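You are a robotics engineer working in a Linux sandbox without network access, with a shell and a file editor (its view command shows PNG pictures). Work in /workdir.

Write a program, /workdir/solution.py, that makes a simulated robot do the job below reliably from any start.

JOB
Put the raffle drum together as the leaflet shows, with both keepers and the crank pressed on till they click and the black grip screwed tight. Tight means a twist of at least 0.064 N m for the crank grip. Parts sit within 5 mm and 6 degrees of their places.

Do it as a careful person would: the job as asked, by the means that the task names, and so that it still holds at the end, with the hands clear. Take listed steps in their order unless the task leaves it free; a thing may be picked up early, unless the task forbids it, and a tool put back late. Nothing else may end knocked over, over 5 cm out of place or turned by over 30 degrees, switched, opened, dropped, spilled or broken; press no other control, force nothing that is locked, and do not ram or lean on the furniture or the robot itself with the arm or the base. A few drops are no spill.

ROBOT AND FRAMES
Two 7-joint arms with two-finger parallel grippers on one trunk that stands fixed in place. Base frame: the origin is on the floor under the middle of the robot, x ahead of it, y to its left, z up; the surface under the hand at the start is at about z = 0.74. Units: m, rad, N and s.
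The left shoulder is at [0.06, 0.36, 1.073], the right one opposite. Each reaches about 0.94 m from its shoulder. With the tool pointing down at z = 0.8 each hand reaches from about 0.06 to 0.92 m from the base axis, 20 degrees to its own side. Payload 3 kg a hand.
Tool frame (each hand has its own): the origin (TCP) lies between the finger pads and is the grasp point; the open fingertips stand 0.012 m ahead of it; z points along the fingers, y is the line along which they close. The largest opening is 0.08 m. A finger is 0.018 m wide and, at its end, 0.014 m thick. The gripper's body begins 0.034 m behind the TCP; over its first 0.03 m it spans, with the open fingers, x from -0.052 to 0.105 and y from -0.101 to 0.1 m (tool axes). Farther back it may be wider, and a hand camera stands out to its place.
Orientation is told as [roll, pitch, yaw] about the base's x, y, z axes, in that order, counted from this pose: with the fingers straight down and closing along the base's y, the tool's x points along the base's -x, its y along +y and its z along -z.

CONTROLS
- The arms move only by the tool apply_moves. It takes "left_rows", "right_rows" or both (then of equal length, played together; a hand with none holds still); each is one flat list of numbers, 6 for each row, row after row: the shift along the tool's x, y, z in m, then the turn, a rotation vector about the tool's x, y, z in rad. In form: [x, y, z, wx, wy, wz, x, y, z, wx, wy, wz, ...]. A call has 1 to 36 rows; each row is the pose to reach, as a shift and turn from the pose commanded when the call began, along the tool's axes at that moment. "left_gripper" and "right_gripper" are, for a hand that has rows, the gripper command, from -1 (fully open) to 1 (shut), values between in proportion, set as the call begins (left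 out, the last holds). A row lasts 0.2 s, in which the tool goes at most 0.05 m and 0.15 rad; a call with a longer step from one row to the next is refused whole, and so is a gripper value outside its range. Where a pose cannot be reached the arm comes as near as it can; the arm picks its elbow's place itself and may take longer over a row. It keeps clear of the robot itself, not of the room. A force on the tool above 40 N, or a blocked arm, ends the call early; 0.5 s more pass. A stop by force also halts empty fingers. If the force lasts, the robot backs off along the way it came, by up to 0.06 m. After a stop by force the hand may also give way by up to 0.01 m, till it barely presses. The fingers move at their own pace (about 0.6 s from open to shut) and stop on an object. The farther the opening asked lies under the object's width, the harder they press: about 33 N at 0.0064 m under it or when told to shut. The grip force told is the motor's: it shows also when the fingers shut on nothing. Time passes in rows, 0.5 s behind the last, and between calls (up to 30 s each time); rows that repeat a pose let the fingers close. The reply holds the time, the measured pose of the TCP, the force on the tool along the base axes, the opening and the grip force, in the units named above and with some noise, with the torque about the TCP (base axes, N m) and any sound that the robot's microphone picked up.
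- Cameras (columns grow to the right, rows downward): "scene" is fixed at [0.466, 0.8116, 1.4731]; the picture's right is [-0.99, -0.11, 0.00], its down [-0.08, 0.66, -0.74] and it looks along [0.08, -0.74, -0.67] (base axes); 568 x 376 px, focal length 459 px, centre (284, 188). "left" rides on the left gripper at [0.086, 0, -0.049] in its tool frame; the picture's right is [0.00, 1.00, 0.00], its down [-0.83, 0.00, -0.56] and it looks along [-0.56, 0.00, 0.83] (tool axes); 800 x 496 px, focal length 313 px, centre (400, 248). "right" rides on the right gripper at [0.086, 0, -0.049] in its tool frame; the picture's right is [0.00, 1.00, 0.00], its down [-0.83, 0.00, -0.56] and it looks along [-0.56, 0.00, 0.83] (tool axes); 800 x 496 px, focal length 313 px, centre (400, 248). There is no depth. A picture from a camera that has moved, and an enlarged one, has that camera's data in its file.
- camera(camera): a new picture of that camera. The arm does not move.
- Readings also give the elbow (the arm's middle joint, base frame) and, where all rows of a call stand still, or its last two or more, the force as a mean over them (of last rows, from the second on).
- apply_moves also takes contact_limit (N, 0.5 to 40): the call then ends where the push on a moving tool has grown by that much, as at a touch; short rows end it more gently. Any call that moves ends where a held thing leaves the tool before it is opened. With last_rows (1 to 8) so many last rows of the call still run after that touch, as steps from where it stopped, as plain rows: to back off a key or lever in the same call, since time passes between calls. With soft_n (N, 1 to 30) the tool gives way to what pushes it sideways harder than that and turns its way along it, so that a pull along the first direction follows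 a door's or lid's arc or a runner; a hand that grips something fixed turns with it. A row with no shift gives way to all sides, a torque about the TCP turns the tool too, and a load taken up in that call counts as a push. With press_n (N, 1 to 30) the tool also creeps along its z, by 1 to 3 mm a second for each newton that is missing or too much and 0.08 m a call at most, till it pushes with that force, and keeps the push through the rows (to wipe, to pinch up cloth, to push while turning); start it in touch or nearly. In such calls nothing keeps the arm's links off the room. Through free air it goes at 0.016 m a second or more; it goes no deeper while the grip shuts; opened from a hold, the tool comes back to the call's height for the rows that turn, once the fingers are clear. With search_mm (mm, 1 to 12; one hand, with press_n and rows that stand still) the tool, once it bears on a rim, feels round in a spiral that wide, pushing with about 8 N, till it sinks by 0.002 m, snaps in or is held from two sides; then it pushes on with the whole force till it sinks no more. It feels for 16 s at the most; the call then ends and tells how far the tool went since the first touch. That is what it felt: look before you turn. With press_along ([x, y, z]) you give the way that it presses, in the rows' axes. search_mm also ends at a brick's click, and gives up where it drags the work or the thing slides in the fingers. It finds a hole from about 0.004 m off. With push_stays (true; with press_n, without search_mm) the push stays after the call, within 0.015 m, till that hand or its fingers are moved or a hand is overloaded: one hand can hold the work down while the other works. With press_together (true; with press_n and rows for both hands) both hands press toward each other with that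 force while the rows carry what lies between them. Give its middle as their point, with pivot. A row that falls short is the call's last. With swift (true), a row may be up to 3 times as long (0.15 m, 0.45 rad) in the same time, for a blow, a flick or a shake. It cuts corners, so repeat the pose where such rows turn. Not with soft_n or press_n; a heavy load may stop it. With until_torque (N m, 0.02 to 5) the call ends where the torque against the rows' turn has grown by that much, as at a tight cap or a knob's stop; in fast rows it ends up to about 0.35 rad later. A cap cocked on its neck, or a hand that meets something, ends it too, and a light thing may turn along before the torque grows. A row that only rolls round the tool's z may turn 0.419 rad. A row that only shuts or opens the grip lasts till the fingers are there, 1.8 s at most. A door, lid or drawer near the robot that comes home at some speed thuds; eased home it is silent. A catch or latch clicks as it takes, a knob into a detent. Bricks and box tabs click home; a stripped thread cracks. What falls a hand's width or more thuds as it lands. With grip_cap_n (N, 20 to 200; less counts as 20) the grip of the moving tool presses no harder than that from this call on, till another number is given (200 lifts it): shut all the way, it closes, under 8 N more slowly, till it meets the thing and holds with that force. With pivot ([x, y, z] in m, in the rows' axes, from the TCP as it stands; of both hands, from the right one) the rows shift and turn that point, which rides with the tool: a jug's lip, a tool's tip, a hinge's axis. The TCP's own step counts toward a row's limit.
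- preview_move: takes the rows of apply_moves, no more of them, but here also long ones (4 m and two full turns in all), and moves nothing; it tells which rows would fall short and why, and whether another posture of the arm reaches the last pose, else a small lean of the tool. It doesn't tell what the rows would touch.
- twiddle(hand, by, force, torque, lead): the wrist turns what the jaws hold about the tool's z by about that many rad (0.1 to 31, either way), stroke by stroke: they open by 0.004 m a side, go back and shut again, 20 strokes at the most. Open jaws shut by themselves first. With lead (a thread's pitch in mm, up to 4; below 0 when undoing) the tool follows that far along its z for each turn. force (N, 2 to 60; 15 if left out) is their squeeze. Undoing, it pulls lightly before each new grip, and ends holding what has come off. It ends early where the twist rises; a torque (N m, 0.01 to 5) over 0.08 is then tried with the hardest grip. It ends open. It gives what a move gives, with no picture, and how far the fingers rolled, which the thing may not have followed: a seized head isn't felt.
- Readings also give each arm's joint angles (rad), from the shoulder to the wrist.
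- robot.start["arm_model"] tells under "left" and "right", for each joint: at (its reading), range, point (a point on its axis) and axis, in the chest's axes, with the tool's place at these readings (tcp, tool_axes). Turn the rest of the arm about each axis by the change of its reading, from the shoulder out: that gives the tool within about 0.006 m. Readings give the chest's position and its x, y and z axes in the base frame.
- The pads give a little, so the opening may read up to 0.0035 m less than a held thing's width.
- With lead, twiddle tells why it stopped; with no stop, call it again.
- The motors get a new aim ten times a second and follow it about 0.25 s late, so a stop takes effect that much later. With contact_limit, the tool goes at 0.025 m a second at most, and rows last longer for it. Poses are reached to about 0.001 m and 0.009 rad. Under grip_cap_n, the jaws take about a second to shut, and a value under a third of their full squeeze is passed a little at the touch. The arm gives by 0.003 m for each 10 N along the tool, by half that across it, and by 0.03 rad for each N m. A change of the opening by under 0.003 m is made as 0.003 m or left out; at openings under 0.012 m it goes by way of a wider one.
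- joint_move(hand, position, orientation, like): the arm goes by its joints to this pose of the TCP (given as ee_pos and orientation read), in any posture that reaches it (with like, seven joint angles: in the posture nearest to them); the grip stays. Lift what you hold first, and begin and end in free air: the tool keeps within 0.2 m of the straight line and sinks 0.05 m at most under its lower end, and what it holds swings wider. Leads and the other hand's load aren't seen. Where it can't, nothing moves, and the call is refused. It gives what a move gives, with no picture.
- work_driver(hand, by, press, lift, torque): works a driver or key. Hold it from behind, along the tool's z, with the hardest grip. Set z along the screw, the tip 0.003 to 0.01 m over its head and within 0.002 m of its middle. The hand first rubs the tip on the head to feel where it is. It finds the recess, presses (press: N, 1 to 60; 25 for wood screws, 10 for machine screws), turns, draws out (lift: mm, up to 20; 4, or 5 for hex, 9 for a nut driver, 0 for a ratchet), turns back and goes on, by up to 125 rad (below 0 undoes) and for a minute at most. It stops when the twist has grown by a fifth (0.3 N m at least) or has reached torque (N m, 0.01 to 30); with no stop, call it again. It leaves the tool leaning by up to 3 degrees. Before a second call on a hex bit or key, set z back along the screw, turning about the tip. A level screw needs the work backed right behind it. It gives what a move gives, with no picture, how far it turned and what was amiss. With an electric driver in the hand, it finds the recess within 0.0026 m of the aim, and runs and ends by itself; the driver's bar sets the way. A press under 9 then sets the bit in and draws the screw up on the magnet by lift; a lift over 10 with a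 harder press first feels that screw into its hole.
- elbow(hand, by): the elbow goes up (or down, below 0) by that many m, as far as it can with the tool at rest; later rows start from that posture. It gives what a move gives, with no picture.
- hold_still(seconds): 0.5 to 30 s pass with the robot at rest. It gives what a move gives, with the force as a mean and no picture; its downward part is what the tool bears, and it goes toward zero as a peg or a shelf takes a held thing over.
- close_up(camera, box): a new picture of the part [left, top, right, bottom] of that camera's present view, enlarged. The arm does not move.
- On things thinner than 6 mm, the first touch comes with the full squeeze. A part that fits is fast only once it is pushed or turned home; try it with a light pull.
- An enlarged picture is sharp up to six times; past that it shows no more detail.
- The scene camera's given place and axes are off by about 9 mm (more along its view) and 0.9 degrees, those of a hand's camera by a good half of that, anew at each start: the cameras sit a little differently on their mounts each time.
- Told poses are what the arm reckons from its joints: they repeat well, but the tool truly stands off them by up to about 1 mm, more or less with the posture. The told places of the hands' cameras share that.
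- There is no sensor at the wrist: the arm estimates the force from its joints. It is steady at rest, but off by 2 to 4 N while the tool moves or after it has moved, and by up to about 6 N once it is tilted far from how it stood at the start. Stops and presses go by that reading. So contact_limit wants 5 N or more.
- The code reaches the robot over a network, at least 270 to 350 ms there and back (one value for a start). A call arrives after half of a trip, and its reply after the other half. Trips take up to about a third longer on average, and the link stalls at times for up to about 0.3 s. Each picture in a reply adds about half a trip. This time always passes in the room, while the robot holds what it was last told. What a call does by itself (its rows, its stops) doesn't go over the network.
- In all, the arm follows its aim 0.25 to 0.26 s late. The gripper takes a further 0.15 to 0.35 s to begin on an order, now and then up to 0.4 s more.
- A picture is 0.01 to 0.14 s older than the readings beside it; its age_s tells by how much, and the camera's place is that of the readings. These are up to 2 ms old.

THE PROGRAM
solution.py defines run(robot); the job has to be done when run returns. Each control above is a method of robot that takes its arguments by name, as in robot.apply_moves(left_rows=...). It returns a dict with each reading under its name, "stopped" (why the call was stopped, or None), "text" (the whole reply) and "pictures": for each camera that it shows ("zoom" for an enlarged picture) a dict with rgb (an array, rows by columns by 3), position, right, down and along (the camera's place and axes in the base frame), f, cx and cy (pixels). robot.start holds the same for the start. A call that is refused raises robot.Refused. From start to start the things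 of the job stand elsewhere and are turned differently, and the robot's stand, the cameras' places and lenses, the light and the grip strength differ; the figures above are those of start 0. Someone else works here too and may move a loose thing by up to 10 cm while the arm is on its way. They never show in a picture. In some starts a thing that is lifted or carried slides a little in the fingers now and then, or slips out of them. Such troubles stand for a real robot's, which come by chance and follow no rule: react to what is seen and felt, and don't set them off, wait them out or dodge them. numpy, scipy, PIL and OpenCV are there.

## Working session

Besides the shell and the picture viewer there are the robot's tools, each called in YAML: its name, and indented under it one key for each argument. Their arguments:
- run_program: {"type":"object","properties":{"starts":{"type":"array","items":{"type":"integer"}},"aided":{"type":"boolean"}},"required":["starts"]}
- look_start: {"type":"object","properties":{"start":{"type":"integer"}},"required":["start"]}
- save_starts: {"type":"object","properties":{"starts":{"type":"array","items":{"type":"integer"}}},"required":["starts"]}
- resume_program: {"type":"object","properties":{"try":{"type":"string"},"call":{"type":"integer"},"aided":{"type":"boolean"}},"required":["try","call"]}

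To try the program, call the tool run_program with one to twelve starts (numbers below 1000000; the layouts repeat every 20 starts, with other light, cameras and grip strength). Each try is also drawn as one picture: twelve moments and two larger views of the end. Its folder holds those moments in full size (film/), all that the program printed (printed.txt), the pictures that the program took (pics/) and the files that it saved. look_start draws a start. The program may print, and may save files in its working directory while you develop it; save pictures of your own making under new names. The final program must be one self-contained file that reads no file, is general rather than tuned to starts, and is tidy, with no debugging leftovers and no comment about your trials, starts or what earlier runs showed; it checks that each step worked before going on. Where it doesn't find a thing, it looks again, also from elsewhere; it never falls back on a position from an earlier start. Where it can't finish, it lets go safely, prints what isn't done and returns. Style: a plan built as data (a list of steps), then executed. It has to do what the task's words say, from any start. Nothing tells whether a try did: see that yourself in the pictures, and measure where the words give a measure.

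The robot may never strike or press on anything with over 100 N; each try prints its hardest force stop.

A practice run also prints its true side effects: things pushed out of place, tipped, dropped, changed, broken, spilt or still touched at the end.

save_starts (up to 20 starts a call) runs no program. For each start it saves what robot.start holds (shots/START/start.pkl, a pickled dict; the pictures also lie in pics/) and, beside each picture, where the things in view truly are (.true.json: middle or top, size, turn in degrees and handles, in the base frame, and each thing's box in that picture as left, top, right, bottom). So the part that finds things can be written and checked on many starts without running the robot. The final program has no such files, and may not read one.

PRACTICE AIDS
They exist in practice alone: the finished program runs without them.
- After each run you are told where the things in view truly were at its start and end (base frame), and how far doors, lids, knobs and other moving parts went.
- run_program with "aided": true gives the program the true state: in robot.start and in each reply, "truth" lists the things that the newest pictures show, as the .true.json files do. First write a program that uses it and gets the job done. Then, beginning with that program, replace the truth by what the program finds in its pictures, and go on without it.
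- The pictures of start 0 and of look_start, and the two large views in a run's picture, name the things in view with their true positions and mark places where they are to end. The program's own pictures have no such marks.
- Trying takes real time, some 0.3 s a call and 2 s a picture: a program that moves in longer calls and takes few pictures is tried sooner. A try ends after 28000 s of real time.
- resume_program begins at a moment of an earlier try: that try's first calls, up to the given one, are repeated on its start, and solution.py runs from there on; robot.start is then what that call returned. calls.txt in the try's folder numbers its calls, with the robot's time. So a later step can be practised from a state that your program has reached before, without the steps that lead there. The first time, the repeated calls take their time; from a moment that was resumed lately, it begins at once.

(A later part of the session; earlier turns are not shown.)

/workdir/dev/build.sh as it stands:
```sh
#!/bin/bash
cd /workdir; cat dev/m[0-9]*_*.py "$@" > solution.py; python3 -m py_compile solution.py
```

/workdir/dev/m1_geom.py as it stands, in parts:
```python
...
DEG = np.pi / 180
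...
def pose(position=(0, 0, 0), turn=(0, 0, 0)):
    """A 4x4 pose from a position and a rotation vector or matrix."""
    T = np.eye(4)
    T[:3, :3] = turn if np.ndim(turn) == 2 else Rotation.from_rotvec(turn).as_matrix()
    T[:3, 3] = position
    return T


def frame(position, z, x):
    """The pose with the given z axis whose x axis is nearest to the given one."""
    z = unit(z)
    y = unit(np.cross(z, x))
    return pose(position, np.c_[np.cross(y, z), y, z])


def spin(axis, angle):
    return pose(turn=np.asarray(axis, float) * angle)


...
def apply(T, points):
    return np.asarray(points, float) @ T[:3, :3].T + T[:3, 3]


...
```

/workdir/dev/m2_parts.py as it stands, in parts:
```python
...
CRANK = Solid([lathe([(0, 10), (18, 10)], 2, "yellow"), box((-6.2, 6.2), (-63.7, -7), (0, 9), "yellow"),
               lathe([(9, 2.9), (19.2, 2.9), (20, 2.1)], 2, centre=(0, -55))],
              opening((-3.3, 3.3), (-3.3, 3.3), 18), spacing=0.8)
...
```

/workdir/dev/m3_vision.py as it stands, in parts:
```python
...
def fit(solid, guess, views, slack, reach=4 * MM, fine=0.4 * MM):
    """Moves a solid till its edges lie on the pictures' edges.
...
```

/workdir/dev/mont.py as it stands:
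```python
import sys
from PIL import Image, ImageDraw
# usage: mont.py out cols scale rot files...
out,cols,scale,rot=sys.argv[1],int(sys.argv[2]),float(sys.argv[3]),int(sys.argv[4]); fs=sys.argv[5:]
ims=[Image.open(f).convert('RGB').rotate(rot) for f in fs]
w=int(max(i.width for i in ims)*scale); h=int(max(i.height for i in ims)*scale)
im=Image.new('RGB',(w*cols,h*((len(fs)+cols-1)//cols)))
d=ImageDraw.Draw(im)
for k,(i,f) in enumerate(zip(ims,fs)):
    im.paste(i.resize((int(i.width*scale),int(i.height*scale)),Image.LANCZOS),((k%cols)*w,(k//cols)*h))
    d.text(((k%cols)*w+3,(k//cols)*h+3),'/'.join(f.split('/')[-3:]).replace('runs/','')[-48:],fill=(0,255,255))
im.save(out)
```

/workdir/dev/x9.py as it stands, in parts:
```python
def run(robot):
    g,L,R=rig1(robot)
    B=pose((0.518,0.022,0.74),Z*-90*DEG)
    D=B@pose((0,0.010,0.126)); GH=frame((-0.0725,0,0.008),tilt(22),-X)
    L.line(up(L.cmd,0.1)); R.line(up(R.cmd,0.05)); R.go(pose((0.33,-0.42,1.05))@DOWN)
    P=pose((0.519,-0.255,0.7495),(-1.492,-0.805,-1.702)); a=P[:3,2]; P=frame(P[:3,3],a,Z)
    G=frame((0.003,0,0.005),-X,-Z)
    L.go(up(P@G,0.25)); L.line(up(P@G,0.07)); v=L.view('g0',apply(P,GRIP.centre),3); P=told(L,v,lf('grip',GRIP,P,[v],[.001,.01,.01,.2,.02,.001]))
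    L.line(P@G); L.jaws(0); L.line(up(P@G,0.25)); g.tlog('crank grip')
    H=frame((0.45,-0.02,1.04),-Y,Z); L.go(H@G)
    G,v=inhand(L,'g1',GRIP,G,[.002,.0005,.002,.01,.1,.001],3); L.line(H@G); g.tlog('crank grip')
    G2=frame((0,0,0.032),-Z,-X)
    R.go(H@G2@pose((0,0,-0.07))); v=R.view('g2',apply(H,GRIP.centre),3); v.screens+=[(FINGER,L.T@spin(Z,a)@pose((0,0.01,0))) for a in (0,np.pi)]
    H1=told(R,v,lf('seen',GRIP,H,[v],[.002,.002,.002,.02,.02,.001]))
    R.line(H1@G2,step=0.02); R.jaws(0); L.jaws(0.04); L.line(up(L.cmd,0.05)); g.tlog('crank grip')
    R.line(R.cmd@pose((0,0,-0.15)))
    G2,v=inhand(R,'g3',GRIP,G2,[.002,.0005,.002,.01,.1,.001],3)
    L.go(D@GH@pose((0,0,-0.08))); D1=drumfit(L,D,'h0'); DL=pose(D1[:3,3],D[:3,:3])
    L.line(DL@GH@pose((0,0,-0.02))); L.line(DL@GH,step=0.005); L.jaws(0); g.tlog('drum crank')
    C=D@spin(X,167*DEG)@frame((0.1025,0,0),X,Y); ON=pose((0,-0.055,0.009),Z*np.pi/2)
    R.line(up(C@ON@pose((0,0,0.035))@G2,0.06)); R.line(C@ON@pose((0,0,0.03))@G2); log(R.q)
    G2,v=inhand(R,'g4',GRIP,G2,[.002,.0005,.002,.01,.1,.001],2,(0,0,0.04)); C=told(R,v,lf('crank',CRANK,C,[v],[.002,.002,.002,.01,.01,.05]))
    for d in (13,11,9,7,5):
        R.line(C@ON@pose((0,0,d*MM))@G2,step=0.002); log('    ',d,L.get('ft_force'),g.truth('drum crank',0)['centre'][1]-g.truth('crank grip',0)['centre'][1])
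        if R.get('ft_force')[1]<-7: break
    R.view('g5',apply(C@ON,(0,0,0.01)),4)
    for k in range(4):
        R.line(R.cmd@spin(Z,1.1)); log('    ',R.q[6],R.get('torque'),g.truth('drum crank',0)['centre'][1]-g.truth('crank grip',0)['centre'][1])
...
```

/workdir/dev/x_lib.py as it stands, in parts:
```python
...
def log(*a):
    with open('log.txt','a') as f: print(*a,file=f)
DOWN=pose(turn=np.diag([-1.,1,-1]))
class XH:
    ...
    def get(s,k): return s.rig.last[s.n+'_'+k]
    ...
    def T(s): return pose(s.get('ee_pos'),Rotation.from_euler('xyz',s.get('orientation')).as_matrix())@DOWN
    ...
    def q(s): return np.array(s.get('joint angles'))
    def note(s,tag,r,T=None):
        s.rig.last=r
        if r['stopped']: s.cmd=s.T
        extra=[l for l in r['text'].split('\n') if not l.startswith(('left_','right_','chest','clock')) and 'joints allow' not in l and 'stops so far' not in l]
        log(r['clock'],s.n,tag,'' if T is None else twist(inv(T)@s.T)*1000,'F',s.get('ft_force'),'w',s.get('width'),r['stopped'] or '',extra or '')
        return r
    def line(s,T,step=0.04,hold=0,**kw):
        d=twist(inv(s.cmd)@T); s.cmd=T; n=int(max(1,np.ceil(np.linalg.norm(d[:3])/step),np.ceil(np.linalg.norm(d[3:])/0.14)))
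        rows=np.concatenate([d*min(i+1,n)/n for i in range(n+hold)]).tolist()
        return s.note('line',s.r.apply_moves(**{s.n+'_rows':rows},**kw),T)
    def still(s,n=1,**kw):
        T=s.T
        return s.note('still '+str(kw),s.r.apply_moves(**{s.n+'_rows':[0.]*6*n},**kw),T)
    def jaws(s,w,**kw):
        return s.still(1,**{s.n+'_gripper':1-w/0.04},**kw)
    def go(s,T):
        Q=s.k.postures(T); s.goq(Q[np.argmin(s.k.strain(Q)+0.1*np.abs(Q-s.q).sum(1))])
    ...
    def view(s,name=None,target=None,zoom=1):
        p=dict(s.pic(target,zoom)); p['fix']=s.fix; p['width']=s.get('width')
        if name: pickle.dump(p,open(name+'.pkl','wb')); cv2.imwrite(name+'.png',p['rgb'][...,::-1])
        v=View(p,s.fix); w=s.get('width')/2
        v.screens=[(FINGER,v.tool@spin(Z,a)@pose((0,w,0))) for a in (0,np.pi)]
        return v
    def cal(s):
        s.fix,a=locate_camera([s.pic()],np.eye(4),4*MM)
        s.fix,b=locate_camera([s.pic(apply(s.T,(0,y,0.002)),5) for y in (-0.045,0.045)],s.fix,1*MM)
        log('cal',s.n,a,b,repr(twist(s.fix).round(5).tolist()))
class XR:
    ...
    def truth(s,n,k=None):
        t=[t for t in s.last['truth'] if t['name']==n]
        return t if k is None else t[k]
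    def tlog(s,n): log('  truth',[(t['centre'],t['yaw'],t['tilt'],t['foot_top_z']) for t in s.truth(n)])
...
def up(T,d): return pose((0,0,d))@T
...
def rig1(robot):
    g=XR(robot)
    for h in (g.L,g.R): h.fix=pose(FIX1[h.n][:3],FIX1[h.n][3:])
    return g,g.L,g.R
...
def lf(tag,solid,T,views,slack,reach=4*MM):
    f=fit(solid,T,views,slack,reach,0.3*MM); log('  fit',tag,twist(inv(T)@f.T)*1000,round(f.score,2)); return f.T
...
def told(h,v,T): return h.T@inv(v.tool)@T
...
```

```bash
cd /workdir && grep -v " go \|posture" runs/016_start1/log.txt | cut -c1-260 | tr -s ' ';  python3 dev/mont.py pics/a.png 3 0.5 180 runs/016_start1/g[0-5].png
```

```text
381.5 left line [ 0.13 -0.7 -1.02 -2. 2. 0. ] F [0.4, -0.8, -0.8] w 0.0403 
382.8 right line [ 0.1 -0.4 -0.3 0. -0.7 -0.32] F [1.6, -1.5, 3.9] w 0.0353 
396.5 left line [-0.27 -0.14 -0.63 1.49 -1.64 -3.73] F [-1.1, -0.1, -1.0] w 0.0403 
 fit grip [ -0.26 -0.11 0.52 -3.03 -28.4 0. ] 0.94
398.6 left line [-0.33 -0. 0.5 -3.14 -4.63 2.39] F [-0.4, 0.6, -0.7] w 0.0403 
400.1 left still {'left_gripper': 1.0} [ 0.12 -0.11 -0.42 2. -0. -0. ] F [-0.4, 0.5, -0.5] w 0.0192 
402.4 left line [ 0.22 0.25 0.74 -1.15 -2.63 2.4 ] F [-0.7, 0.4, -1.1] w 0.0192 
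 truth [([0.53, -0.238, 1.001], 166.0, 83, [0.983, 1.02])]
 fit inhand [-1.42 0.44 0.91 3.26 37.63 -0. ] 1.0
409.7 left line [-0.05 0.68 -0.04 -1.98 0.37 -2.06] F [-1.0, 0.6, -0.2] w 0.0192 
 truth [([0.452, -0.038, 1.04], -1.0, 91, [1.023, 1.057])]
 fit seen [ -0.56 -0.74 -0.6 23.52 -32.91 -0.01] 0.91
417.0 right line [ 0.17 -0.38 0.61 -0.4 -0.92 -1.07] F [2.4, -3.4, 4.5] w 0.0353 
418.6 right still {'right_gripper': 1.0} [0. 0.5 0.11 2. 2. 0.11] F [2.8, -3.4, 4.4] w 0.0235 
419.9 left still {'left_gripper': 0.0} [ 0. 0. -0.1 0. 0. 0. ] F [-0.4, 1.3, -1.0] w 0.0401 
421.1 left line [ 0.15 -0.13 -0.03 -2.02 -0.63 -1.06] F [-0.5, 0.0, -2.2] w 0.0401 
 truth [([0.451, -0.038, 1.04], -1.0, 91, [1.023, 1.057])]
422.8 right line [-0.13 -0.17 -0. 0.6 1.08 -0.92] F [2.9, 0.1, 4.3] w 0.0235 
 fit inhand [ 0.75 0.08 0.28 2.57 -1.18 0. ] 0.82
 drum [ -0.85 -0.27 0.44 -242.77 -7.11 -6.74] 0.8755555555555555
428.2 left line [-0.31 0.19 -0.1 3.08 -4.03 0.19] F [-0.7, -0.8, 0.5] w 0.0401 
430.1 left line [ 0.65 0.19 -0.1 3.08 -4.03 0.19] F [-0.4, -0.2, -0.2] w 0.0401 
431.6 left still {'left_gripper': 1.0} [-0.22 -0.2 -0.02 -3.25 6. 1.85] F [0.3, 0.1, 0.1] w 0.0214 
 truth [([0.535, -0.091, 0.892], 0.0, 90, [0.854, 0.931])]
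438.0 right line [ 10.62 -27.05 -11.49 6.62 -17.62 799.81] F [2.8, -0.9, 4.0] w 0.0235 ['right hand out of reach, approached as far as the arm can: row 16 (row 16: joint 2, 7 at its end (1 is at the shoulder); short by 0.005 m and 0.105 rad)']
439.4 right line [ 37.37 -62.79 -14.47 -7.92 -34.62 811.36] F [3.6, -1.2, 4.9] w 0.0235 ['right hand out of reach, approached as far as the arm can: row 2 (row 2: joint 2, 7 at its end (1 is at the shoulder); short by 0.021 m and 0.017 rad)']
[-1.56 1.72 1.3 2.58 -0.35 0.54 -3.65]
 fit inhand [ -1.37 0.05 1.65 2.1 -23.89 -0. ] 0.91
 fit crank [-0.93 0.49 0.25 5.31 -1.03 -8.1 ] 0.72
442.9 right line [ 37.64 -66.76 -13.37 -25.2 -27.77 814.82] F [3.0, -0.6, 4.6] w 0.0235 
 13 [0.4, 0.1, 1.3] 0.04400000000000001
444.0 right line [ 37.52 -66.83 -13.07 -23.56 -29. 814.82] F [2.5, -0.7, 5.3] w 0.0235 
 11 [0.5, 0.2, 0.6] 0.04200000000000001
445.1 right line [ 37.57 -66.74 -13.77 -23.56 -29. 814.82] F [1.9, -1.1, 5.5] w 0.0235 
 9 [0.5, 0.0, 0.9] 0.04000000000000001
446.2 right line [ 37.62 -66.54 -13.37 -25.2 -27.77 814.82] F [1.7, -1.6, 5.2] w 0.0235 
 7 [0.4, 0.2, 0.5] 0.038000000000000006
447.5 right line [ 37.55 -66.52 -14.07 -25.2 -27.77 814.82] F [1.7, -1.8, 5.3] w 0.0235 
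 5 [0.3, 0.1, 0.8] 0.036000000000000004
450.6 right line [-42.36 -62.72 -13.09 -37.02 6.87 808.99] F [2.3, -1.2, 5.3] w 0.0235 
 -2.875 [-0.25, 0.05, -0.02] 0.035
453.1 right line [-74.99 9.15 -13.39 -7.65 37.31 816.21] F [3.4, -0.6, 4.1] w 0.0235 
 -2.077 [-0.02, 0.13, 0.05] 0.036000000000000004
455.6 right line [-25.8 70.85 -13.19 31.08 29.04 818.38] F [1.2, 0.0, 4.0] w 0.0235 
 -1.213 [-0.02, 0.13, -0.08] 0.036000000000000004
458.1 right line [ 52.22 55.4 -13.39 35.38 -16.12 812.62] F [2.1, -1.6, 4.3] w 0.0235 
 -0.25 [-0.1, 0.2, -0.01] 0.036000000000000004
459.1 right line [ 52.22 55.46 -13.49 34.45 -16.53 811.61] F [2.1, -0.4, 4.4] w 0.0235 
 0.03900000000000001
460.2 right line [ 52.13 55.31 -13.29 34.45 -16.53 811.61] F [2.5, -0.7, 4.4] w 0.0235 
 0.04200000000000001
461.4 right line [ 52.3 55.68 -13.29 36.34 -15.72 811.63] F [2.4, -0.6, 4.4] w 0.0235 
 0.04500000000000001
462.5 right line [ 52.11 55.47 -13.69 34.45 -16.53 811.61] F [2.6, -1.7, 3.8] w 0.0235 
```

```bash
cd /workdir && awk '$2>430 && $2<433' runs/016_start1/calls.txt; python3 - <<'E'
s=open('dev/x9.py').read()
a=s.index("    L.line(up(L.cmd,0.1))"); b=s.index("    C=D@spin")
s=s[:a]+"    G2=frame((0,0,0.032),-Z,-X)\n"+s[b:].replace("Z*np.pi/2","Z*-np.pi/2")
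open('dev/x10.py','w').write(s)
E
dev/build.sh dev/x_lib.py dev/x10.py
```

```text
264 430.1 s apply_moves
265 431.6 s apply_moves
```

resume_program:
  try: "016_start1"
  call: 265
  aided: true

```text
start 1: the program ran to its end; ended at 458 s after 17 calls; force stops 0; side effects: raffle barrel is still touched; raffle grip is still touched; picture: runs/017_start1/film.png
truly, at the start (base frame, m): raffle base middle [0.518, 0.022, 0.753], turned -90.0 degrees; forked post middle [0.576, -0.153, 0.746], turned 2.0 degrees; forked post middle [0.675, -0.262, 0.746], turned 6.0 degrees; ticket drum middle [0.546, 0.296, 0.795], turned 177.0 degrees; raffle sign middle [0.364, -0.052, 0.768], turned -78.0 degrees; brass keeper middle [0.388, 0.351, 0.748], turned -74.0 degrees; brass keeper middle [0.405, 0.166, 0.748], turned 127.0 degrees; drum crank middle [0.371, 0.095, 0.75], turned 144.0 degrees; crank grip middle [0.534, -0.241, 0.752], turned -127.0 degrees; sign rest middle [0.364, -0.052, 0.747], turned -78.0 degrees; leaflet middle [0.841, 0.03, 0.873], turned -94.0 degrees
truly, at the end (base frame, m): raffle base middle [0.518, 0.022, 0.753], turned -90.0 degrees; forked post middle [0.528, 0.113, 0.819], turned 90.0 degrees; forked post middle [0.528, -0.07, 0.819], turned 90.0 degrees; ticket drum middle [0.528, 0.012, 0.867], turned 2.0 degrees; raffle sign middle [0.46, 0.023, 0.78], turned -90.0 degrees; brass keeper middle [0.528, 0.113, 0.887], turned -91.0 degrees; brass keeper middle [0.528, -0.07, 0.887], turned 90.0 degrees; drum crank middle [0.534, -0.093, 0.894], turned 2.0 degrees; crank grip middle [0.541, -0.114, 0.921], turned 180.0 degrees; sign rest middle [0.364, -0.052, 0.747], turned -78.0 degrees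; leaflet middle [0.841, 0.03, 0.873], turned -94.0 degrees; number card middle [0.488, 0.501, 0.754], turned -89.0 degrees
```

```bash
cd /workdir && grep -v " go \|posture" runs/017_start1/log.txt | cut -c1-260 | tr -s ' ';  python3 dev/mont.py pics/a.png 3 0.5 180 runs/016_start1/g[0-3].png runs/017_start1/g[45].png
```

```text
433.0 right line [ 0.3 0.01 0.5 -3.39 -1.61 3.9 ] F [1.9, -1.8, 4.4] w 0.0235 
434.4 right line [ 0.01 -0.34 -0.4 -1.38 -1.59 1.9 ] F [2.0, -2.2, 5.0] w 0.0235 
[-0.62 0.57 0.64 2.27 1.38 1.29 -2.48]
 fit inhand [ -0.65 -0.11 2.18 -0.46 -32.14 -0. ] 0.92
 fit crank [ 0.47 0.58 -0.16 1.37 -2.26 -13.13] 0.85
437.9 right line [-0.37 -0.05 0.2 2.73 -7.65 1.3 ] F [2.4, -2.3, 4.4] w 0.0235 
 13 [0.5, 0.1, -0.7] 0.028999999999999998
438.9 right line [ 0.01 -0.33 -0.89 2.68 -8.13 1.35] F [1.9, -4.1, 4.0] w 0.0235 
 11 [0.4, 1.3, -0.7] 0.028999999999999998
440.2 right line [-0.44 0.08 0.1 3.82 -6.93 1.23] F [2.0, -4.2, 3.6] w 0.0235 
 9 [0.8, 1.0, -0.8] 0.02700000000000001
441.3 right line [ 0.62 0.23 0.23 2.73 -7.65 1.3 ] F [2.6, -2.8, 3.7] w 0.0235 
 7 [1.0, 0.4, -0.9] 0.023000000000000007
442.6 right line [ 0.34 -0.11 0.12 1.68 -8.13 1.35] F [1.5, -2.8, 3.8] w 0.0235 
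 5 [1.1, -0.1, -0.2] 0.022000000000000006
445.8 right line [ 0.63 0.71 0.3 -11.72 0.95 1.27] F [1.1, -1.6, 3.2] w 0.0235 
 -1.36 [0.49, 0.06, 0.11] 0.022000000000000006
448.3 right line [-0.1 0.21 0.51 -6.11 7.52 1.68] F [1.4, -0.9, 4.4] w 0.0235 
 -0.262 [0.06, 0.17, -0.13] 0.022000000000000006
450.8 right line [-0.07 -0.05 0.51 3.91 1.96 2.99] F [1.2, -1.2, 4.6] w 0.0235 
 0.841 [-0.05, 0.09, 0.21] 0.021000000000000005
453.4 right line [ 0.14 -0.06 0.81 10.78 -0.75 3.95] F [2.7, 0.0, 4.0] w 0.0238 
 1.937 [0.28, 0.05, 0.22] 0.021000000000000005
454.5 right line [-0.18 -0.03 2.21 8.78 -0.69 1.95] F [3.3, 3.8, 4.2] w 0.0238 
 0.021000000000000005
455.6 right line [-0.88 -0.23 3.71 8.85 -1.69 1.92] F [2.5, 7.7, 4.2] w 0.0235 
 0.022000000000000006
456.7 right line [-1.3 -0.02 5.32 8.99 -3.69 1.87] F [1.9, 10.6, 3.8] w 0.0235 
 0.021000000000000005
457.8 right line [-0.4 0.18 2.32 7.07 -4.69 1.83] F [0.9, 4.5, 3.8] w 0.0235 
```

View /workdir/pics/a.png

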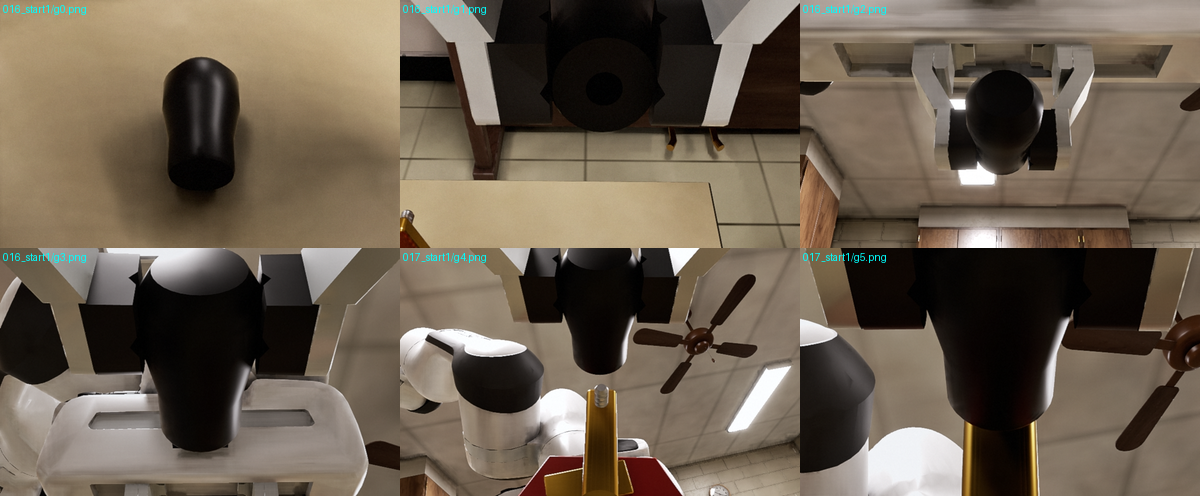

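```bash
cd /workdir
cat > dev/x11.py <<'E'
def run(robot):
    g,L,R=rig1(robot)
    dd=lambda: log('    ',R.q[6],R.get('torque'),L.get('ft_force'),g.truth('drum crank',0)['centre'],g.truth('crank grip',0),R.T[:3,3]*1000)
    R.line(R.cmd@pose((0,0,0.004))); dd()
    for k in range(4):
        r=R.note('tw',robot.twiddle(hand='right',by=8,force=20,torque=0.1,lead=1)); dd()
        if r['stopped']: break
    log(r['text'])
    r=R.note('tw',robot.twiddle(hand='right',by=2,force=20,torque=0.1,lead=1)); dd()
    R.view('t0',apply(R.T,(0,0,0.03)),4)
E
dev/build.sh dev/x_lib.py dev/x11.py; tail -1 runs/017_start1/calls.txt
```

```text
282 457.8 s apply_moves
```

resume_program:
  try: "017_start1"
  call: 282
  aided: true

```text
start 1: the program ran to its end; ended at 550 s after 5 calls; force stops 0; side effects: raffle barrel is still touched; picture: runs/018_start1/film.png
truly, at the start (base frame, m): raffle base middle [0.518, 0.022, 0.753], turned -90.0 degrees; forked post middle [0.576, -0.153, 0.746], turned 2.0 degrees; forked post middle [0.675, -0.262, 0.746], turned 6.0 degrees; ticket drum middle [0.546, 0.296, 0.795], turned 177.0 degrees; raffle sign middle [0.364, -0.052, 0.768], turned -78.0 degrees; brass keeper middle [0.388, 0.351, 0.748], turned -74.0 degrees; brass keeper middle [0.405, 0.166, 0.748], turned 127.0 degrees; drum crank middle [0.371, 0.095, 0.75], turned 144.0 degrees; crank grip middle [0.534, -0.241, 0.752], turned -127.0 degrees; sign rest middle [0.364, -0.052, 0.747], turned -78.0 degrees; leaflet middle [0.841, 0.03, 0.873], turned -94.0 degrees
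truly, at the end (base frame, m): raffle base middle [0.518, 0.022, 0.753], turned -90.0 degrees; forked post middle [0.528, 0.115, 0.818], turned 90.0 degrees; forked post middle [0.528, -0.07, 0.818], turned 90.0 degrees; ticket drum middle [0.528, 0.014, 0.866], turned 0.0 degrees; raffle sign middle [0.46, 0.023, 0.78], turned -90.0 degrees; brass keeper middle [0.528, 0.115, 0.887], turned -91.0 degrees; brass keeper middle [0.528, -0.07, 0.887], turned 91.0 degrees; drum crank middle [0.534, -0.091, 0.892], turned 0.0 degrees; crank grip middle [0.539, -0.11, 0.92], turned 0.0 degrees; sign rest middle [0.364, -0.052, 0.747], turned -78.0 degrees; leaflet middle [0.841, 0.03, 0.873], turned -94.0 degrees; number card middle [0.488, 0.501, 0.754], turned -89.0 degrees; number card middle [0.406, 0.501, 0.754], turned -92.0 degrees
```

```bash
cd /workdir && grep -v " go \|posture\|^left_\|^right_\|^chest" runs/018_start1/log.txt | cut -c1-460 | tr -s ' '
```

```text
458.8 right line [ 0.52 0.09 -2.2 -2. -0. -0. ] F [1.2, 0.0, 3.6] w 0.0235 
 1.937 [0.15, -0.01, 0.24] [1.6, -2.7, -0.1] [0.535, -0.091, 0.894] {'name': 'crank grip', 'centre': [0.541, -0.112, 0.921], 'size': [0.025, 0.025, 0.04], 'yaw': 180.0, 'tilt': 89, 'foot_top_z': [0.905, 0.937]} [ 541.1 -124.3 921.2]
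499.1 right tw F [2.0, -1.6, 2.9] w 0.0379 ['fingers rolled: 7.994', 'strokes: 4']
 0.513 [0.02, 0.04, -0.12] [-0.6, -0.7, 0.0] [0.534, -0.091, 0.892] {'name': 'crank grip', 'centre': [0.54, -0.111, 0.92], 'size': [0.025, 0.025, 0.04], 'yaw': 0.0, 'tilt': 90, 'foot_top_z': [0.904, 0.936]} [ 539.8 -121.6 921.8]
536.6 right tw F [2.1, -0.4, 4.1] w 0.0377 the twist at the wrist rose to the torque asked for ['fingers rolled: 6.213', 'strokes: 4', 'stopped: the twist at the wrist rose to the torque asked for']
 -0.389 [-0.05, 0.14, -0.03] [0.3, -0.9, 0.9] [0.533, -0.091, 0.892] {'name': 'crank grip', 'centre': [0.539, -0.11, 0.92], 'size': [0.025, 0.025, 0.04], 'yaw': 0.0, 'tilt': 90, 'foot_top_z': [0.903, 0.937]} [ 538.5 -119.4 921.7]
clock: 536.6
fingers rolled: 6.213
strokes: 4
stopped: the twist at the wrist rose to the torque asked for
549.0 right tw F [3.5, -2.2, 3.8] w 0.0377 the twist at the wrist rose to the torque asked for ['fingers rolled: 0.035', 'strokes: 2', 'stopped: the twist at the wrist rose to the torque asked for']
 -0.33 [-0.04, 0.12, 0.17] [0.3, -0.5, 0.8] [0.534, -0.091, 0.892] {'name': 'crank grip', 'centre': [0.539, -0.11, 0.92], 'size': [0.025, 0.025, 0.04], 'yaw': 0.0, 'tilt': 90, 'foot_top_z': [0.903, 0.937]} [ 538.2 -119.4 921.6]
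```

```bash
cd /workdir
cat > dev/x12.py <<'E'
def run(robot):
    g,L,R=rig1(robot)
    for t in (0.13,0.16,0.2,0.25,0.3,0.4,0.5,0.7):
        r=R.note('tw %s'%t,robot.twiddle(hand='right',by=1.5,force=30,torque=t,lead=1))
        if 'crack' in r['text']: break
    log(list(r.keys())[-8:])
    B=pose((0.518,0.022,0.74),Z*-90*DEG); G=frame((0,0,0.018),-Z,Y); D=B@pose((0,0.010,0.126)); ON=frame((0.1025,0,0),X,Y)
    C=D@spin(X,168*DEG)@ON
    R.cmd=R.T; R.line(R.cmd@pose((0,0,-0.04))); R.line(R.cmd@spin(Z,-2.6-R.q[6])); R.line(C@G@pose((0,0,-0.06)))
    v=R.view('e0'); C=told(R,v,lf('crank',CRANK,C,[v],[.002,.002,.002,.01,.01,.05]))
    R.line(C@G,step=0.01); R.jaws(0); L.jaws(0.04); L.line(L.cmd@pose((0,0,-0.08)))
    for a in (90,0): R.line(pose(C[:3,3],(D@spin(X,a*DEG)@ON)[:3,:3])@G)
    R.jaws(0.035); R.line(R.cmd@pose((0,0,-0.06))); robot.hold_still(seconds=5); R.view('e1'); R.line(up(R.cmd,0.15)); g.tlog('drum crank'); g.tlog('ticket drum')
E
dev/build.sh dev/x_lib.py dev/x12.py; tail -1 runs/018_start1/calls.txt
```

```text
287 549.4 s close_up
```

resume_program:
  try: "018_start1"
  call: 286
  aided: true

```text
start 1: the program ran to its end; ended at 689 s after 23 calls; force stops 0; side effects: none; picture: runs/019_start1/film.png
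truly, at the start (base frame, m): raffle base middle [0.518, 0.022, 0.753], turned -90.0 degrees; forked post middle [0.576, -0.153, 0.746], turned 2.0 degrees; forked post middle [0.675, -0.262, 0.746], turned 6.0 degrees; ticket drum middle [0.546, 0.296, 0.795], turned 177.0 degrees; raffle sign middle [0.364, -0.052, 0.768], turned -78.0 degrees; brass keeper middle [0.388, 0.351, 0.748], turned -74.0 degrees; brass keeper middle [0.405, 0.166, 0.748], turned 127.0 degrees; drum crank middle [0.371, 0.095, 0.75], turned 144.0 degrees; crank grip middle [0.534, -0.241, 0.752], turned -127.0 degrees; sign rest middle [0.364, -0.052, 0.747], turned -78.0 degrees; leaflet middle [0.841, 0.03, 0.873], turned -94.0 degrees
truly, at the end (base frame, m): raffle base middle [0.517, 0.022, 0.753], turned -91.0 degrees; forked post middle [0.528, 0.114, 0.818], turned 89.0 degrees; forked post middle [0.526, -0.071, 0.818], turned 89.0 degrees; ticket drum middle [0.527, 0.012, 0.866], turned 1.0 degrees; raffle sign middle [0.459, 0.023, 0.78], turned -91.0 degrees; brass keeper middle [0.528, 0.114, 0.887], turned -91.0 degrees; brass keeper middle [0.526, -0.071, 0.887], turned 90.0 degrees; drum crank middle [0.526, -0.093, 0.839], turned 0.0 degrees; crank grip middle [0.526, -0.112, 0.811], turned 179.0 degrees; sign rest middle [0.364, -0.052, 0.747], turned -78.0 degrees; leaflet middle [0.841, 0.03, 0.873], turned -94.0 degrees; number card middle [0.488, 0.501, 0.754], turned -89.0 degrees
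```

```bash
cd /workdir && grep -v " go \|posture\|^left_\|^right_\|^chest" runs/019_start1/log.txt | cut -c1-260 | tr -s ' '
```

```text
561.3 right tw 0.13 F [2.3, -1.2, 3.7] w 0.0365 the twist at the wrist rose to the torque asked for ['fingers rolled: 0.035', 'strokes: 2', 'stopped: the twist at the wrist rose to the torque asked for']
573.5 right tw 0.16 F [2.0, -2.0, 3.5] w 0.0377 the twist at the wrist rose to the torque asked for ['fingers rolled: 0.035', 'strokes: 2', 'stopped: the twist at the wrist rose to the torque asked for']
585.6 right tw 0.2 F [2.3, -2.5, 3.4] w 0.037 the twist at the wrist rose to the torque asked for ['fingers rolled: 0.0', 'strokes: 2', 'stopped: the twist at the wrist rose to the torque asked for']
598.0 right tw 0.25 F [1.7, -2.3, 3.2] w 0.0379 the twist at the wrist rose to the torque asked for ['fingers rolled: 0.035', 'strokes: 2', 'stopped: the twist at the wrist rose to the torque asked for']
610.5 right tw 0.3 F [1.6, -1.3, 3.6] w 0.0377 the twist at the wrist rose to the torque asked for ['fingers rolled: 0.209', 'strokes: 2', 'stopped: the twist at the wrist rose to the torque asked for']
624.4 right tw 0.4 F [1.7, -1.8, 3.7] w 0.0374 the twist at the wrist rose to the torque asked for ['fingers rolled: 0.401', 'strokes: 2', 'stopped: the twist at the wrist rose to the torque asked for']
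662.7 right tw 0.5 F [2.8, -1.3, 4.7] w 0.037 the twist at the wrist rose to the torque asked for ['fingers rolled: 1.03', 'strokes: 4', 'stopped: the twist at the wrist rose to the torque asked for']
665.7 right tw 0.7 F [4.4, -0.8, 4.4] w 0.0 the jaws are shut, and hold nothing ['fingers rolled: 0.0', 'strokes: 0', 'stopped: the jaws are shut, and hold nothing']
['right_joint angles', 'right_elbow', 'chest position', 'chest axes', 'fingers rolled', 'strokes', 'truth', 'pictures']
667.0 right line [-0.22 0.17 0.58 0. 0. 0. ] F [2.1, -0.8, 3.9] w 0.0 
668.6 right line [ 0.19 0.09 0.68 -6.7 0.14 -1601.26] F [1.9, -1.7, 4.9] w 0.0 ['right hand out of reach, approached as far as the arm can: row 2 (row 2: joint 7 at its end (1 is at the shoulder); short by 0.001 m and 0.14 rad)']
669.7 right line [ -62.45 -12.9 -4.5 -40.53 11.5 -1729.32] F [2.1, -1.2, 5.1] w 0.0 ['right hand out of reach, approached as far as the arm can: row 1 (row 1: joint 7 at its end (1 is at the shoulder); short by 0.03 m and 0.07 rad)']
 fit crank [ 1.29 0.12 2.84 -3.35 1.69 36.94] 0.74
672.5 right line [ -58.31 -17.93 -3.83 -42.95 5.13 -1737.33] F [3.5, -2.1, 5.9] w 0.0 
673.5 right still {'right_gripper': 1.0} [-0. 0.2 -0.09 -1. -0. 0. ] F [3.4, -1.3, 5.8] w 0.0 
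675.0 left still {'left_gripper': 0.0} [ 0.47 0.4 -0.19 2.64 -3.01 -8.35] F [-1.1, 0.1, -0.7] w 0.0406 
676.3 left line [ 1.01 -0.21 1.45 4.51 -5. -3.71] F [-0.6, -1.4, 0.0] w 0.0406 
677.4 right line [ -27.15 54.28 -4.27 -32.75 39.11 -3096.43] F [2.2, -1.7, 4.7] w 0.0 ['right hand out of reach, approached as far as the arm can: row 1 (row 1: joint 7 at its end (1 is at the shoulder); short by 0.0 m and 0.105 rad)']
678.6 right line [ 54.28 27.45 -4.47 -3.23 -36.96 1628.38] F [2.2, -2.1, 4.1] w 0.0 ['right hand out of reach, approached as far as the arm can: row 1 (row 1: joint 7 at its end (1 is at the shoulder); short by 0.0 m and 0.122 rad)']
680.1 right still {'right_gripper': 0.12499999999999989} [-0.19 -0. 0.5 0. 0. 0. ] F [1.9, -2.0, 3.4] w 0.0353 
681.6 right line [ 56.28 28.15 -4.97 -4. -37.78 1628.36] F [1.3, -2.2, 3.3] w 0.035 
689.1 right line [ -94.82 32.45 -3.87 -4.02 -37.45 1614.36] F [1.9, -2.5, 3.7] w 0.035 ['right hand out of reach, approached as far as the arm can: row 1 (row 1: joint 7 at its end (1 is at the shoulder); short by 0.033 m and 0.0 rad)']
 truth [([0.526, -0.093, 0.839], 0.0, 90, [0.802, 0.876])]
 truth [([0.527, 0.012, 0.866], 1.0, 90, [0.811, 0.921])]
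```

View /workdir/runs/019_start1/film.png

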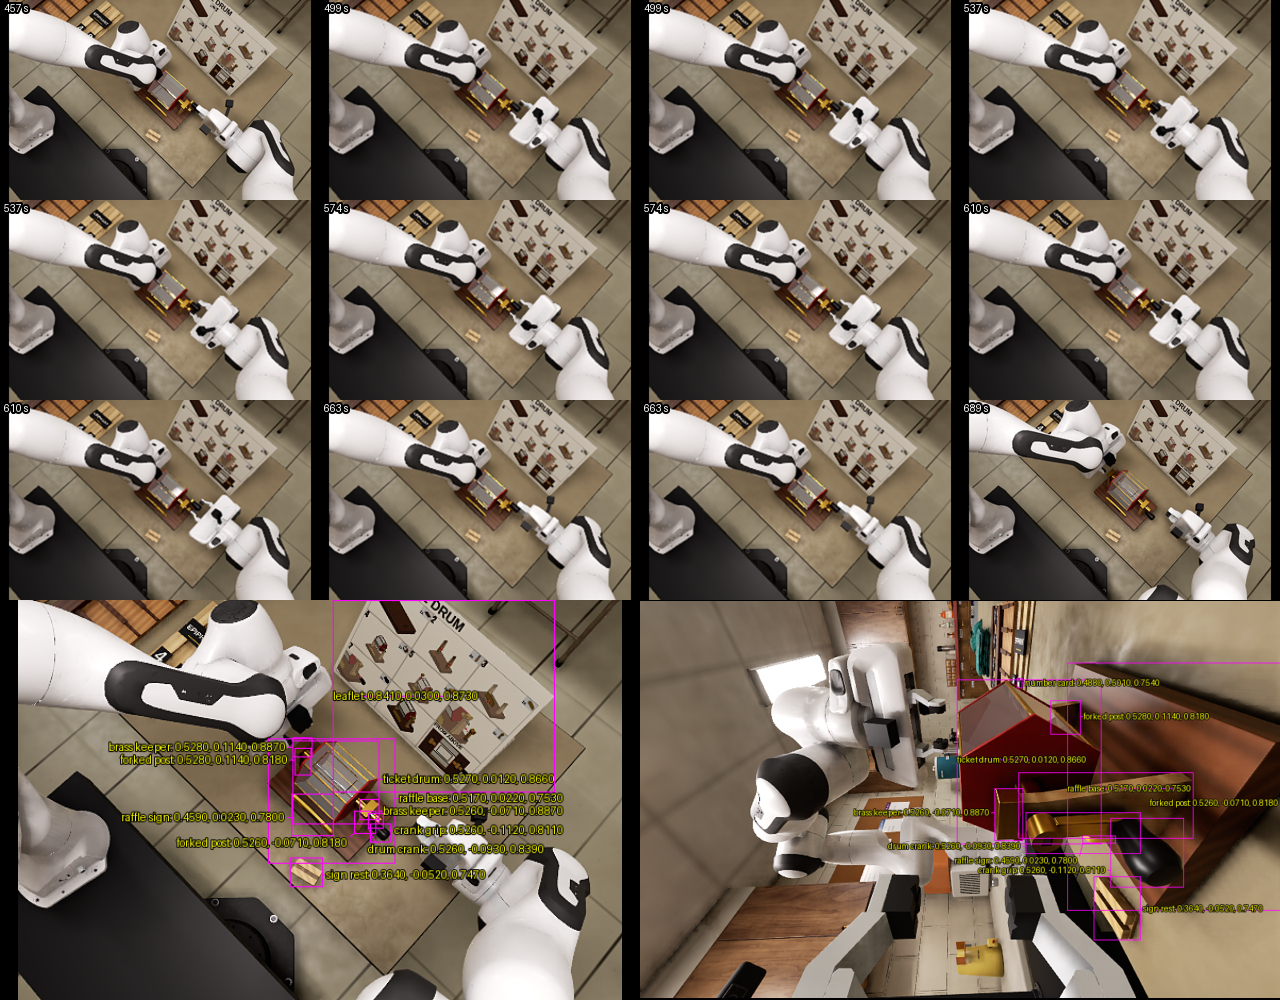

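```bash
cd /workdir; awk '$2>99 && $2<105' runs/011_start1/calls.txt
cat > dev/x13.py <<'E'
def run(robot):
    g,L,R=rig1(robot)
    B=pose((0.518,0.022,0.74),Z*-90*DEG); G=pose((-0.092,0.010,0.026))@frame((0,0,0.106),-Z,-X)
    L.go(up(B@G,0.06)); L.line(B@G); L.jaws(0)
    for d,a in (((0.03,0,0),0),((0.03,-0.03,0),0),((0.0,0,0),0),((0,0,0),-20),((0,0,0),0),((-0.06,0,0),0),((0.07,0.01,0),-35)):
        B1=pose(d)@B@spin(Z,a*DEG); L.line(B1@G,step=0.01); log(L.get('torque'),B1[:3,3]*1000,a-90); g.tlog('raffle base'); g.tlog('forked post')
    L.jaws(0.05); L.line(up(L.cmd,0.1));g.tlog('raffle base'); g.tlog('forked post')
E
sed -i 's/((-0.06,0,0),0),//' dev/x13.py; dev/build.sh dev/x_lib.py dev/x13.py
```

```text
61 99.1 s joint_move
62 101.8 s joint_move
63 104.0 s joint_move
```

resume_program:
  try: "011_start1"
  call: 60
  aided: true

```text
start 1: the program ran to its end; ended at 117 s after 11 calls; force stops 0; side effects: none; picture: runs/020_start1/film.png
truly, at the start (base frame, m): raffle base middle [0.518, 0.022, 0.753], turned -90.0 degrees; forked post middle [0.576, -0.153, 0.746], turned 2.0 degrees; forked post middle [0.675, -0.262, 0.746], turned 6.0 degrees; ticket drum middle [0.546, 0.296, 0.795], turned 177.0 degrees; raffle sign middle [0.364, -0.052, 0.768], turned -78.0 degrees; brass keeper middle [0.388, 0.351, 0.748], turned -74.0 degrees; brass keeper middle [0.405, 0.166, 0.748], turned 127.0 degrees; drum crank middle [0.371, 0.095, 0.75], turned 144.0 degrees; crank grip middle [0.534, -0.241, 0.752], turned -127.0 degrees; sign rest middle [0.364, -0.052, 0.747], turned -78.0 degrees; leaflet middle [0.841, 0.03, 0.873], turned -94.0 degrees
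truly, at the end (base frame, m): raffle base middle [0.588, 0.032, 0.753], turned -124.0 degrees; forked post middle [0.647, 0.102, 0.818], turned 55.0 degrees; forked post middle [0.545, -0.05, 0.818], turned 56.0 degrees; ticket drum middle [0.546, 0.296, 0.795], turned 177.0 degrees; raffle sign middle [0.364, -0.052, 0.768], turned -78.0 degrees; brass keeper middle [0.388, 0.351, 0.748], turned -74.0 degrees; brass keeper middle [0.405, 0.166, 0.748], turned 127.0 degrees; drum crank middle [0.371, 0.095, 0.75], turned 144.0 degrees; crank grip middle [0.53, -0.238, 0.752], turned 165.0 degrees; leaflet middle [0.841, 0.03, 0.873], turned -94.0 degrees; sign rest middle [0.364, -0.052, 0.747], turned -78.0 degrees
```

```bash
cd /workdir && grep -v " go \|posture\|^left_\|^right_\|^chest" runs/020_start1/log.txt | cut -c1-260 | tr -s ' '
```

```text
100.2 left line [ 0. 0.3 -0.3 0. 0. 2.2] F [-0.3, -0.4, -0.9] w 0.0499 
101.7 left still {'left_gripper': 1.0} [-0.4 -0.5 0.2 0. 0. 0. ] F [-0.3, -0.1, -1.3] w 0.03 
103.4 left line [-0.3 -1.5 -0.3 12.01 -0.93 12.21] F [-4.4, 0.2, 0.1] w 0.03 
[-0.09, 0.51, -0.43] [548. 22. 740.] -90
 truth [([0.543, 0.023, 0.753], -92.0, 0, [0.74, 0.766])]
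 truth [([0.556, 0.114, 0.819], 89.0, 1, [0.747, 0.891]), ([0.55, -0.07, 0.818], 88.0, 0, [0.747, 0.89])]
104.9 left line [ 2.3 0.6 -0.4 1.99 11. 1.19] F [-0.2, 4.8, -0.5] w 0.03 
[0.27, 0.38, -0.08] [548. -8. 740.] -90
 truth [([0.548, -0.001, 0.753], -90.0, 0, [0.74, 0.766])]
 truth [([0.559, 0.089, 0.819], 90.0, 2, [0.747, 0.891]), ([0.557, -0.093, 0.819], 90.0, 0, [0.747, 0.89])]
106.8 left line [ -0.9 1. -1.1 -12.03 -10.97 -5.86] F [2.5, -2.6, -1.1] w 0.03 
[-0.57, -0.3, 0.24] [518. 22. 740.] -90
 truth [([0.523, 0.021, 0.753], -89.0, 0, [0.74, 0.766])]
 truth [([0.53, 0.114, 0.819], 90.0, 1, [0.747, 0.891]), ([0.536, -0.07, 0.818], 91.0, 0, [0.747, 0.89])]
108.5 left line [ 0.43 0.1 -0.6 6.98 -2.06 -15.86] F [-1.8, -0.2, 1.9] w 0.03 
[-0.01, 0.18, 0.47] [518. 22. 740.] -110
 truth [([0.523, 0.021, 0.753], -107.0, 0, [0.74, 0.766])]
 truth [([0.56, 0.106, 0.819], 72.0, 0, [0.748, 0.891]), ([0.505, -0.07, 0.818], 73.0, 0, [0.747, 0.89])]
110.1 left line [-0.2 0. -0.2 0.01 -3. 8.2 ] F [-1.0, -0.4, -0.4] w 0.03 
[-0.03, 0.07, -0.36] [518. 22. 740.] -90
 truth [([0.517, 0.023, 0.753], -91.0, 0, [0.74, 0.766])]
 truth [([0.529, 0.114, 0.819], 89.0, 0, [0.747, 0.89]), ([0.524, -0.069, 0.818], 89.0, 0, [0.747, 0.89])]
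113.7 left line [-0.49 -0.83 -0.3 4.99 -4.01 -5.65] F [-4.6, -1.5, 0.3] w 0.03 
[-0.06, 0.32, 0.25] [588. 32. 740.] -125
 truth [([0.587, 0.032, 0.753], -124.0, 0, [0.74, 0.766])]
 truth [([0.648, 0.102, 0.819], 55.0, 1, [0.747, 0.891]), ([0.545, -0.05, 0.818], 56.0, 0, [0.747, 0.89])]
115.1 left still {'left_gripper': -0.25} [ 0.64 1.27 0.99 -4.99 4.01 5.99] F [-0.8, -0.3, -1.3] w 0.0499 
116.6 left line [ 0.44 -0.02 0.3 0. 0. 0.34] F [-1.2, -0.5, -1.5] w 0.0499 
 truth [([0.588, 0.032, 0.753], -124.0, 0, [0.74, 0.766])]
 truth [([0.647, 0.102, 0.818], 55.0, 0, [0.747, 0.89]), ([0.545, -0.05, 0.818], 56.0, 0, [0.747, 0.89])]
```

```bash
cd /workdir
cat > dev/x14.py <<'E'
def run(robot):
    g=XR(robot); L,R=g.L,g.R; T=[]
    for h,s in ((L,1),(R,-1)):
        h.go(pose((0.36,0.05+0.2*s,1.15))@DOWN)
    for h,s in ((L,1),(R,-1)):
        h.view(h.n+'0'); h.go(pose((0.6,0.05+0.2*s,1.14),Y*25*DEG)@DOWN); h.cal(); h.view(h.n+'1'); h.still(); T+=g.last['truth']
    pickle.dump(T,open('truth.pkl','wb'))
E
dev/build.sh dev/x_lib.py dev/x14.py
```

```text
(no output)
```

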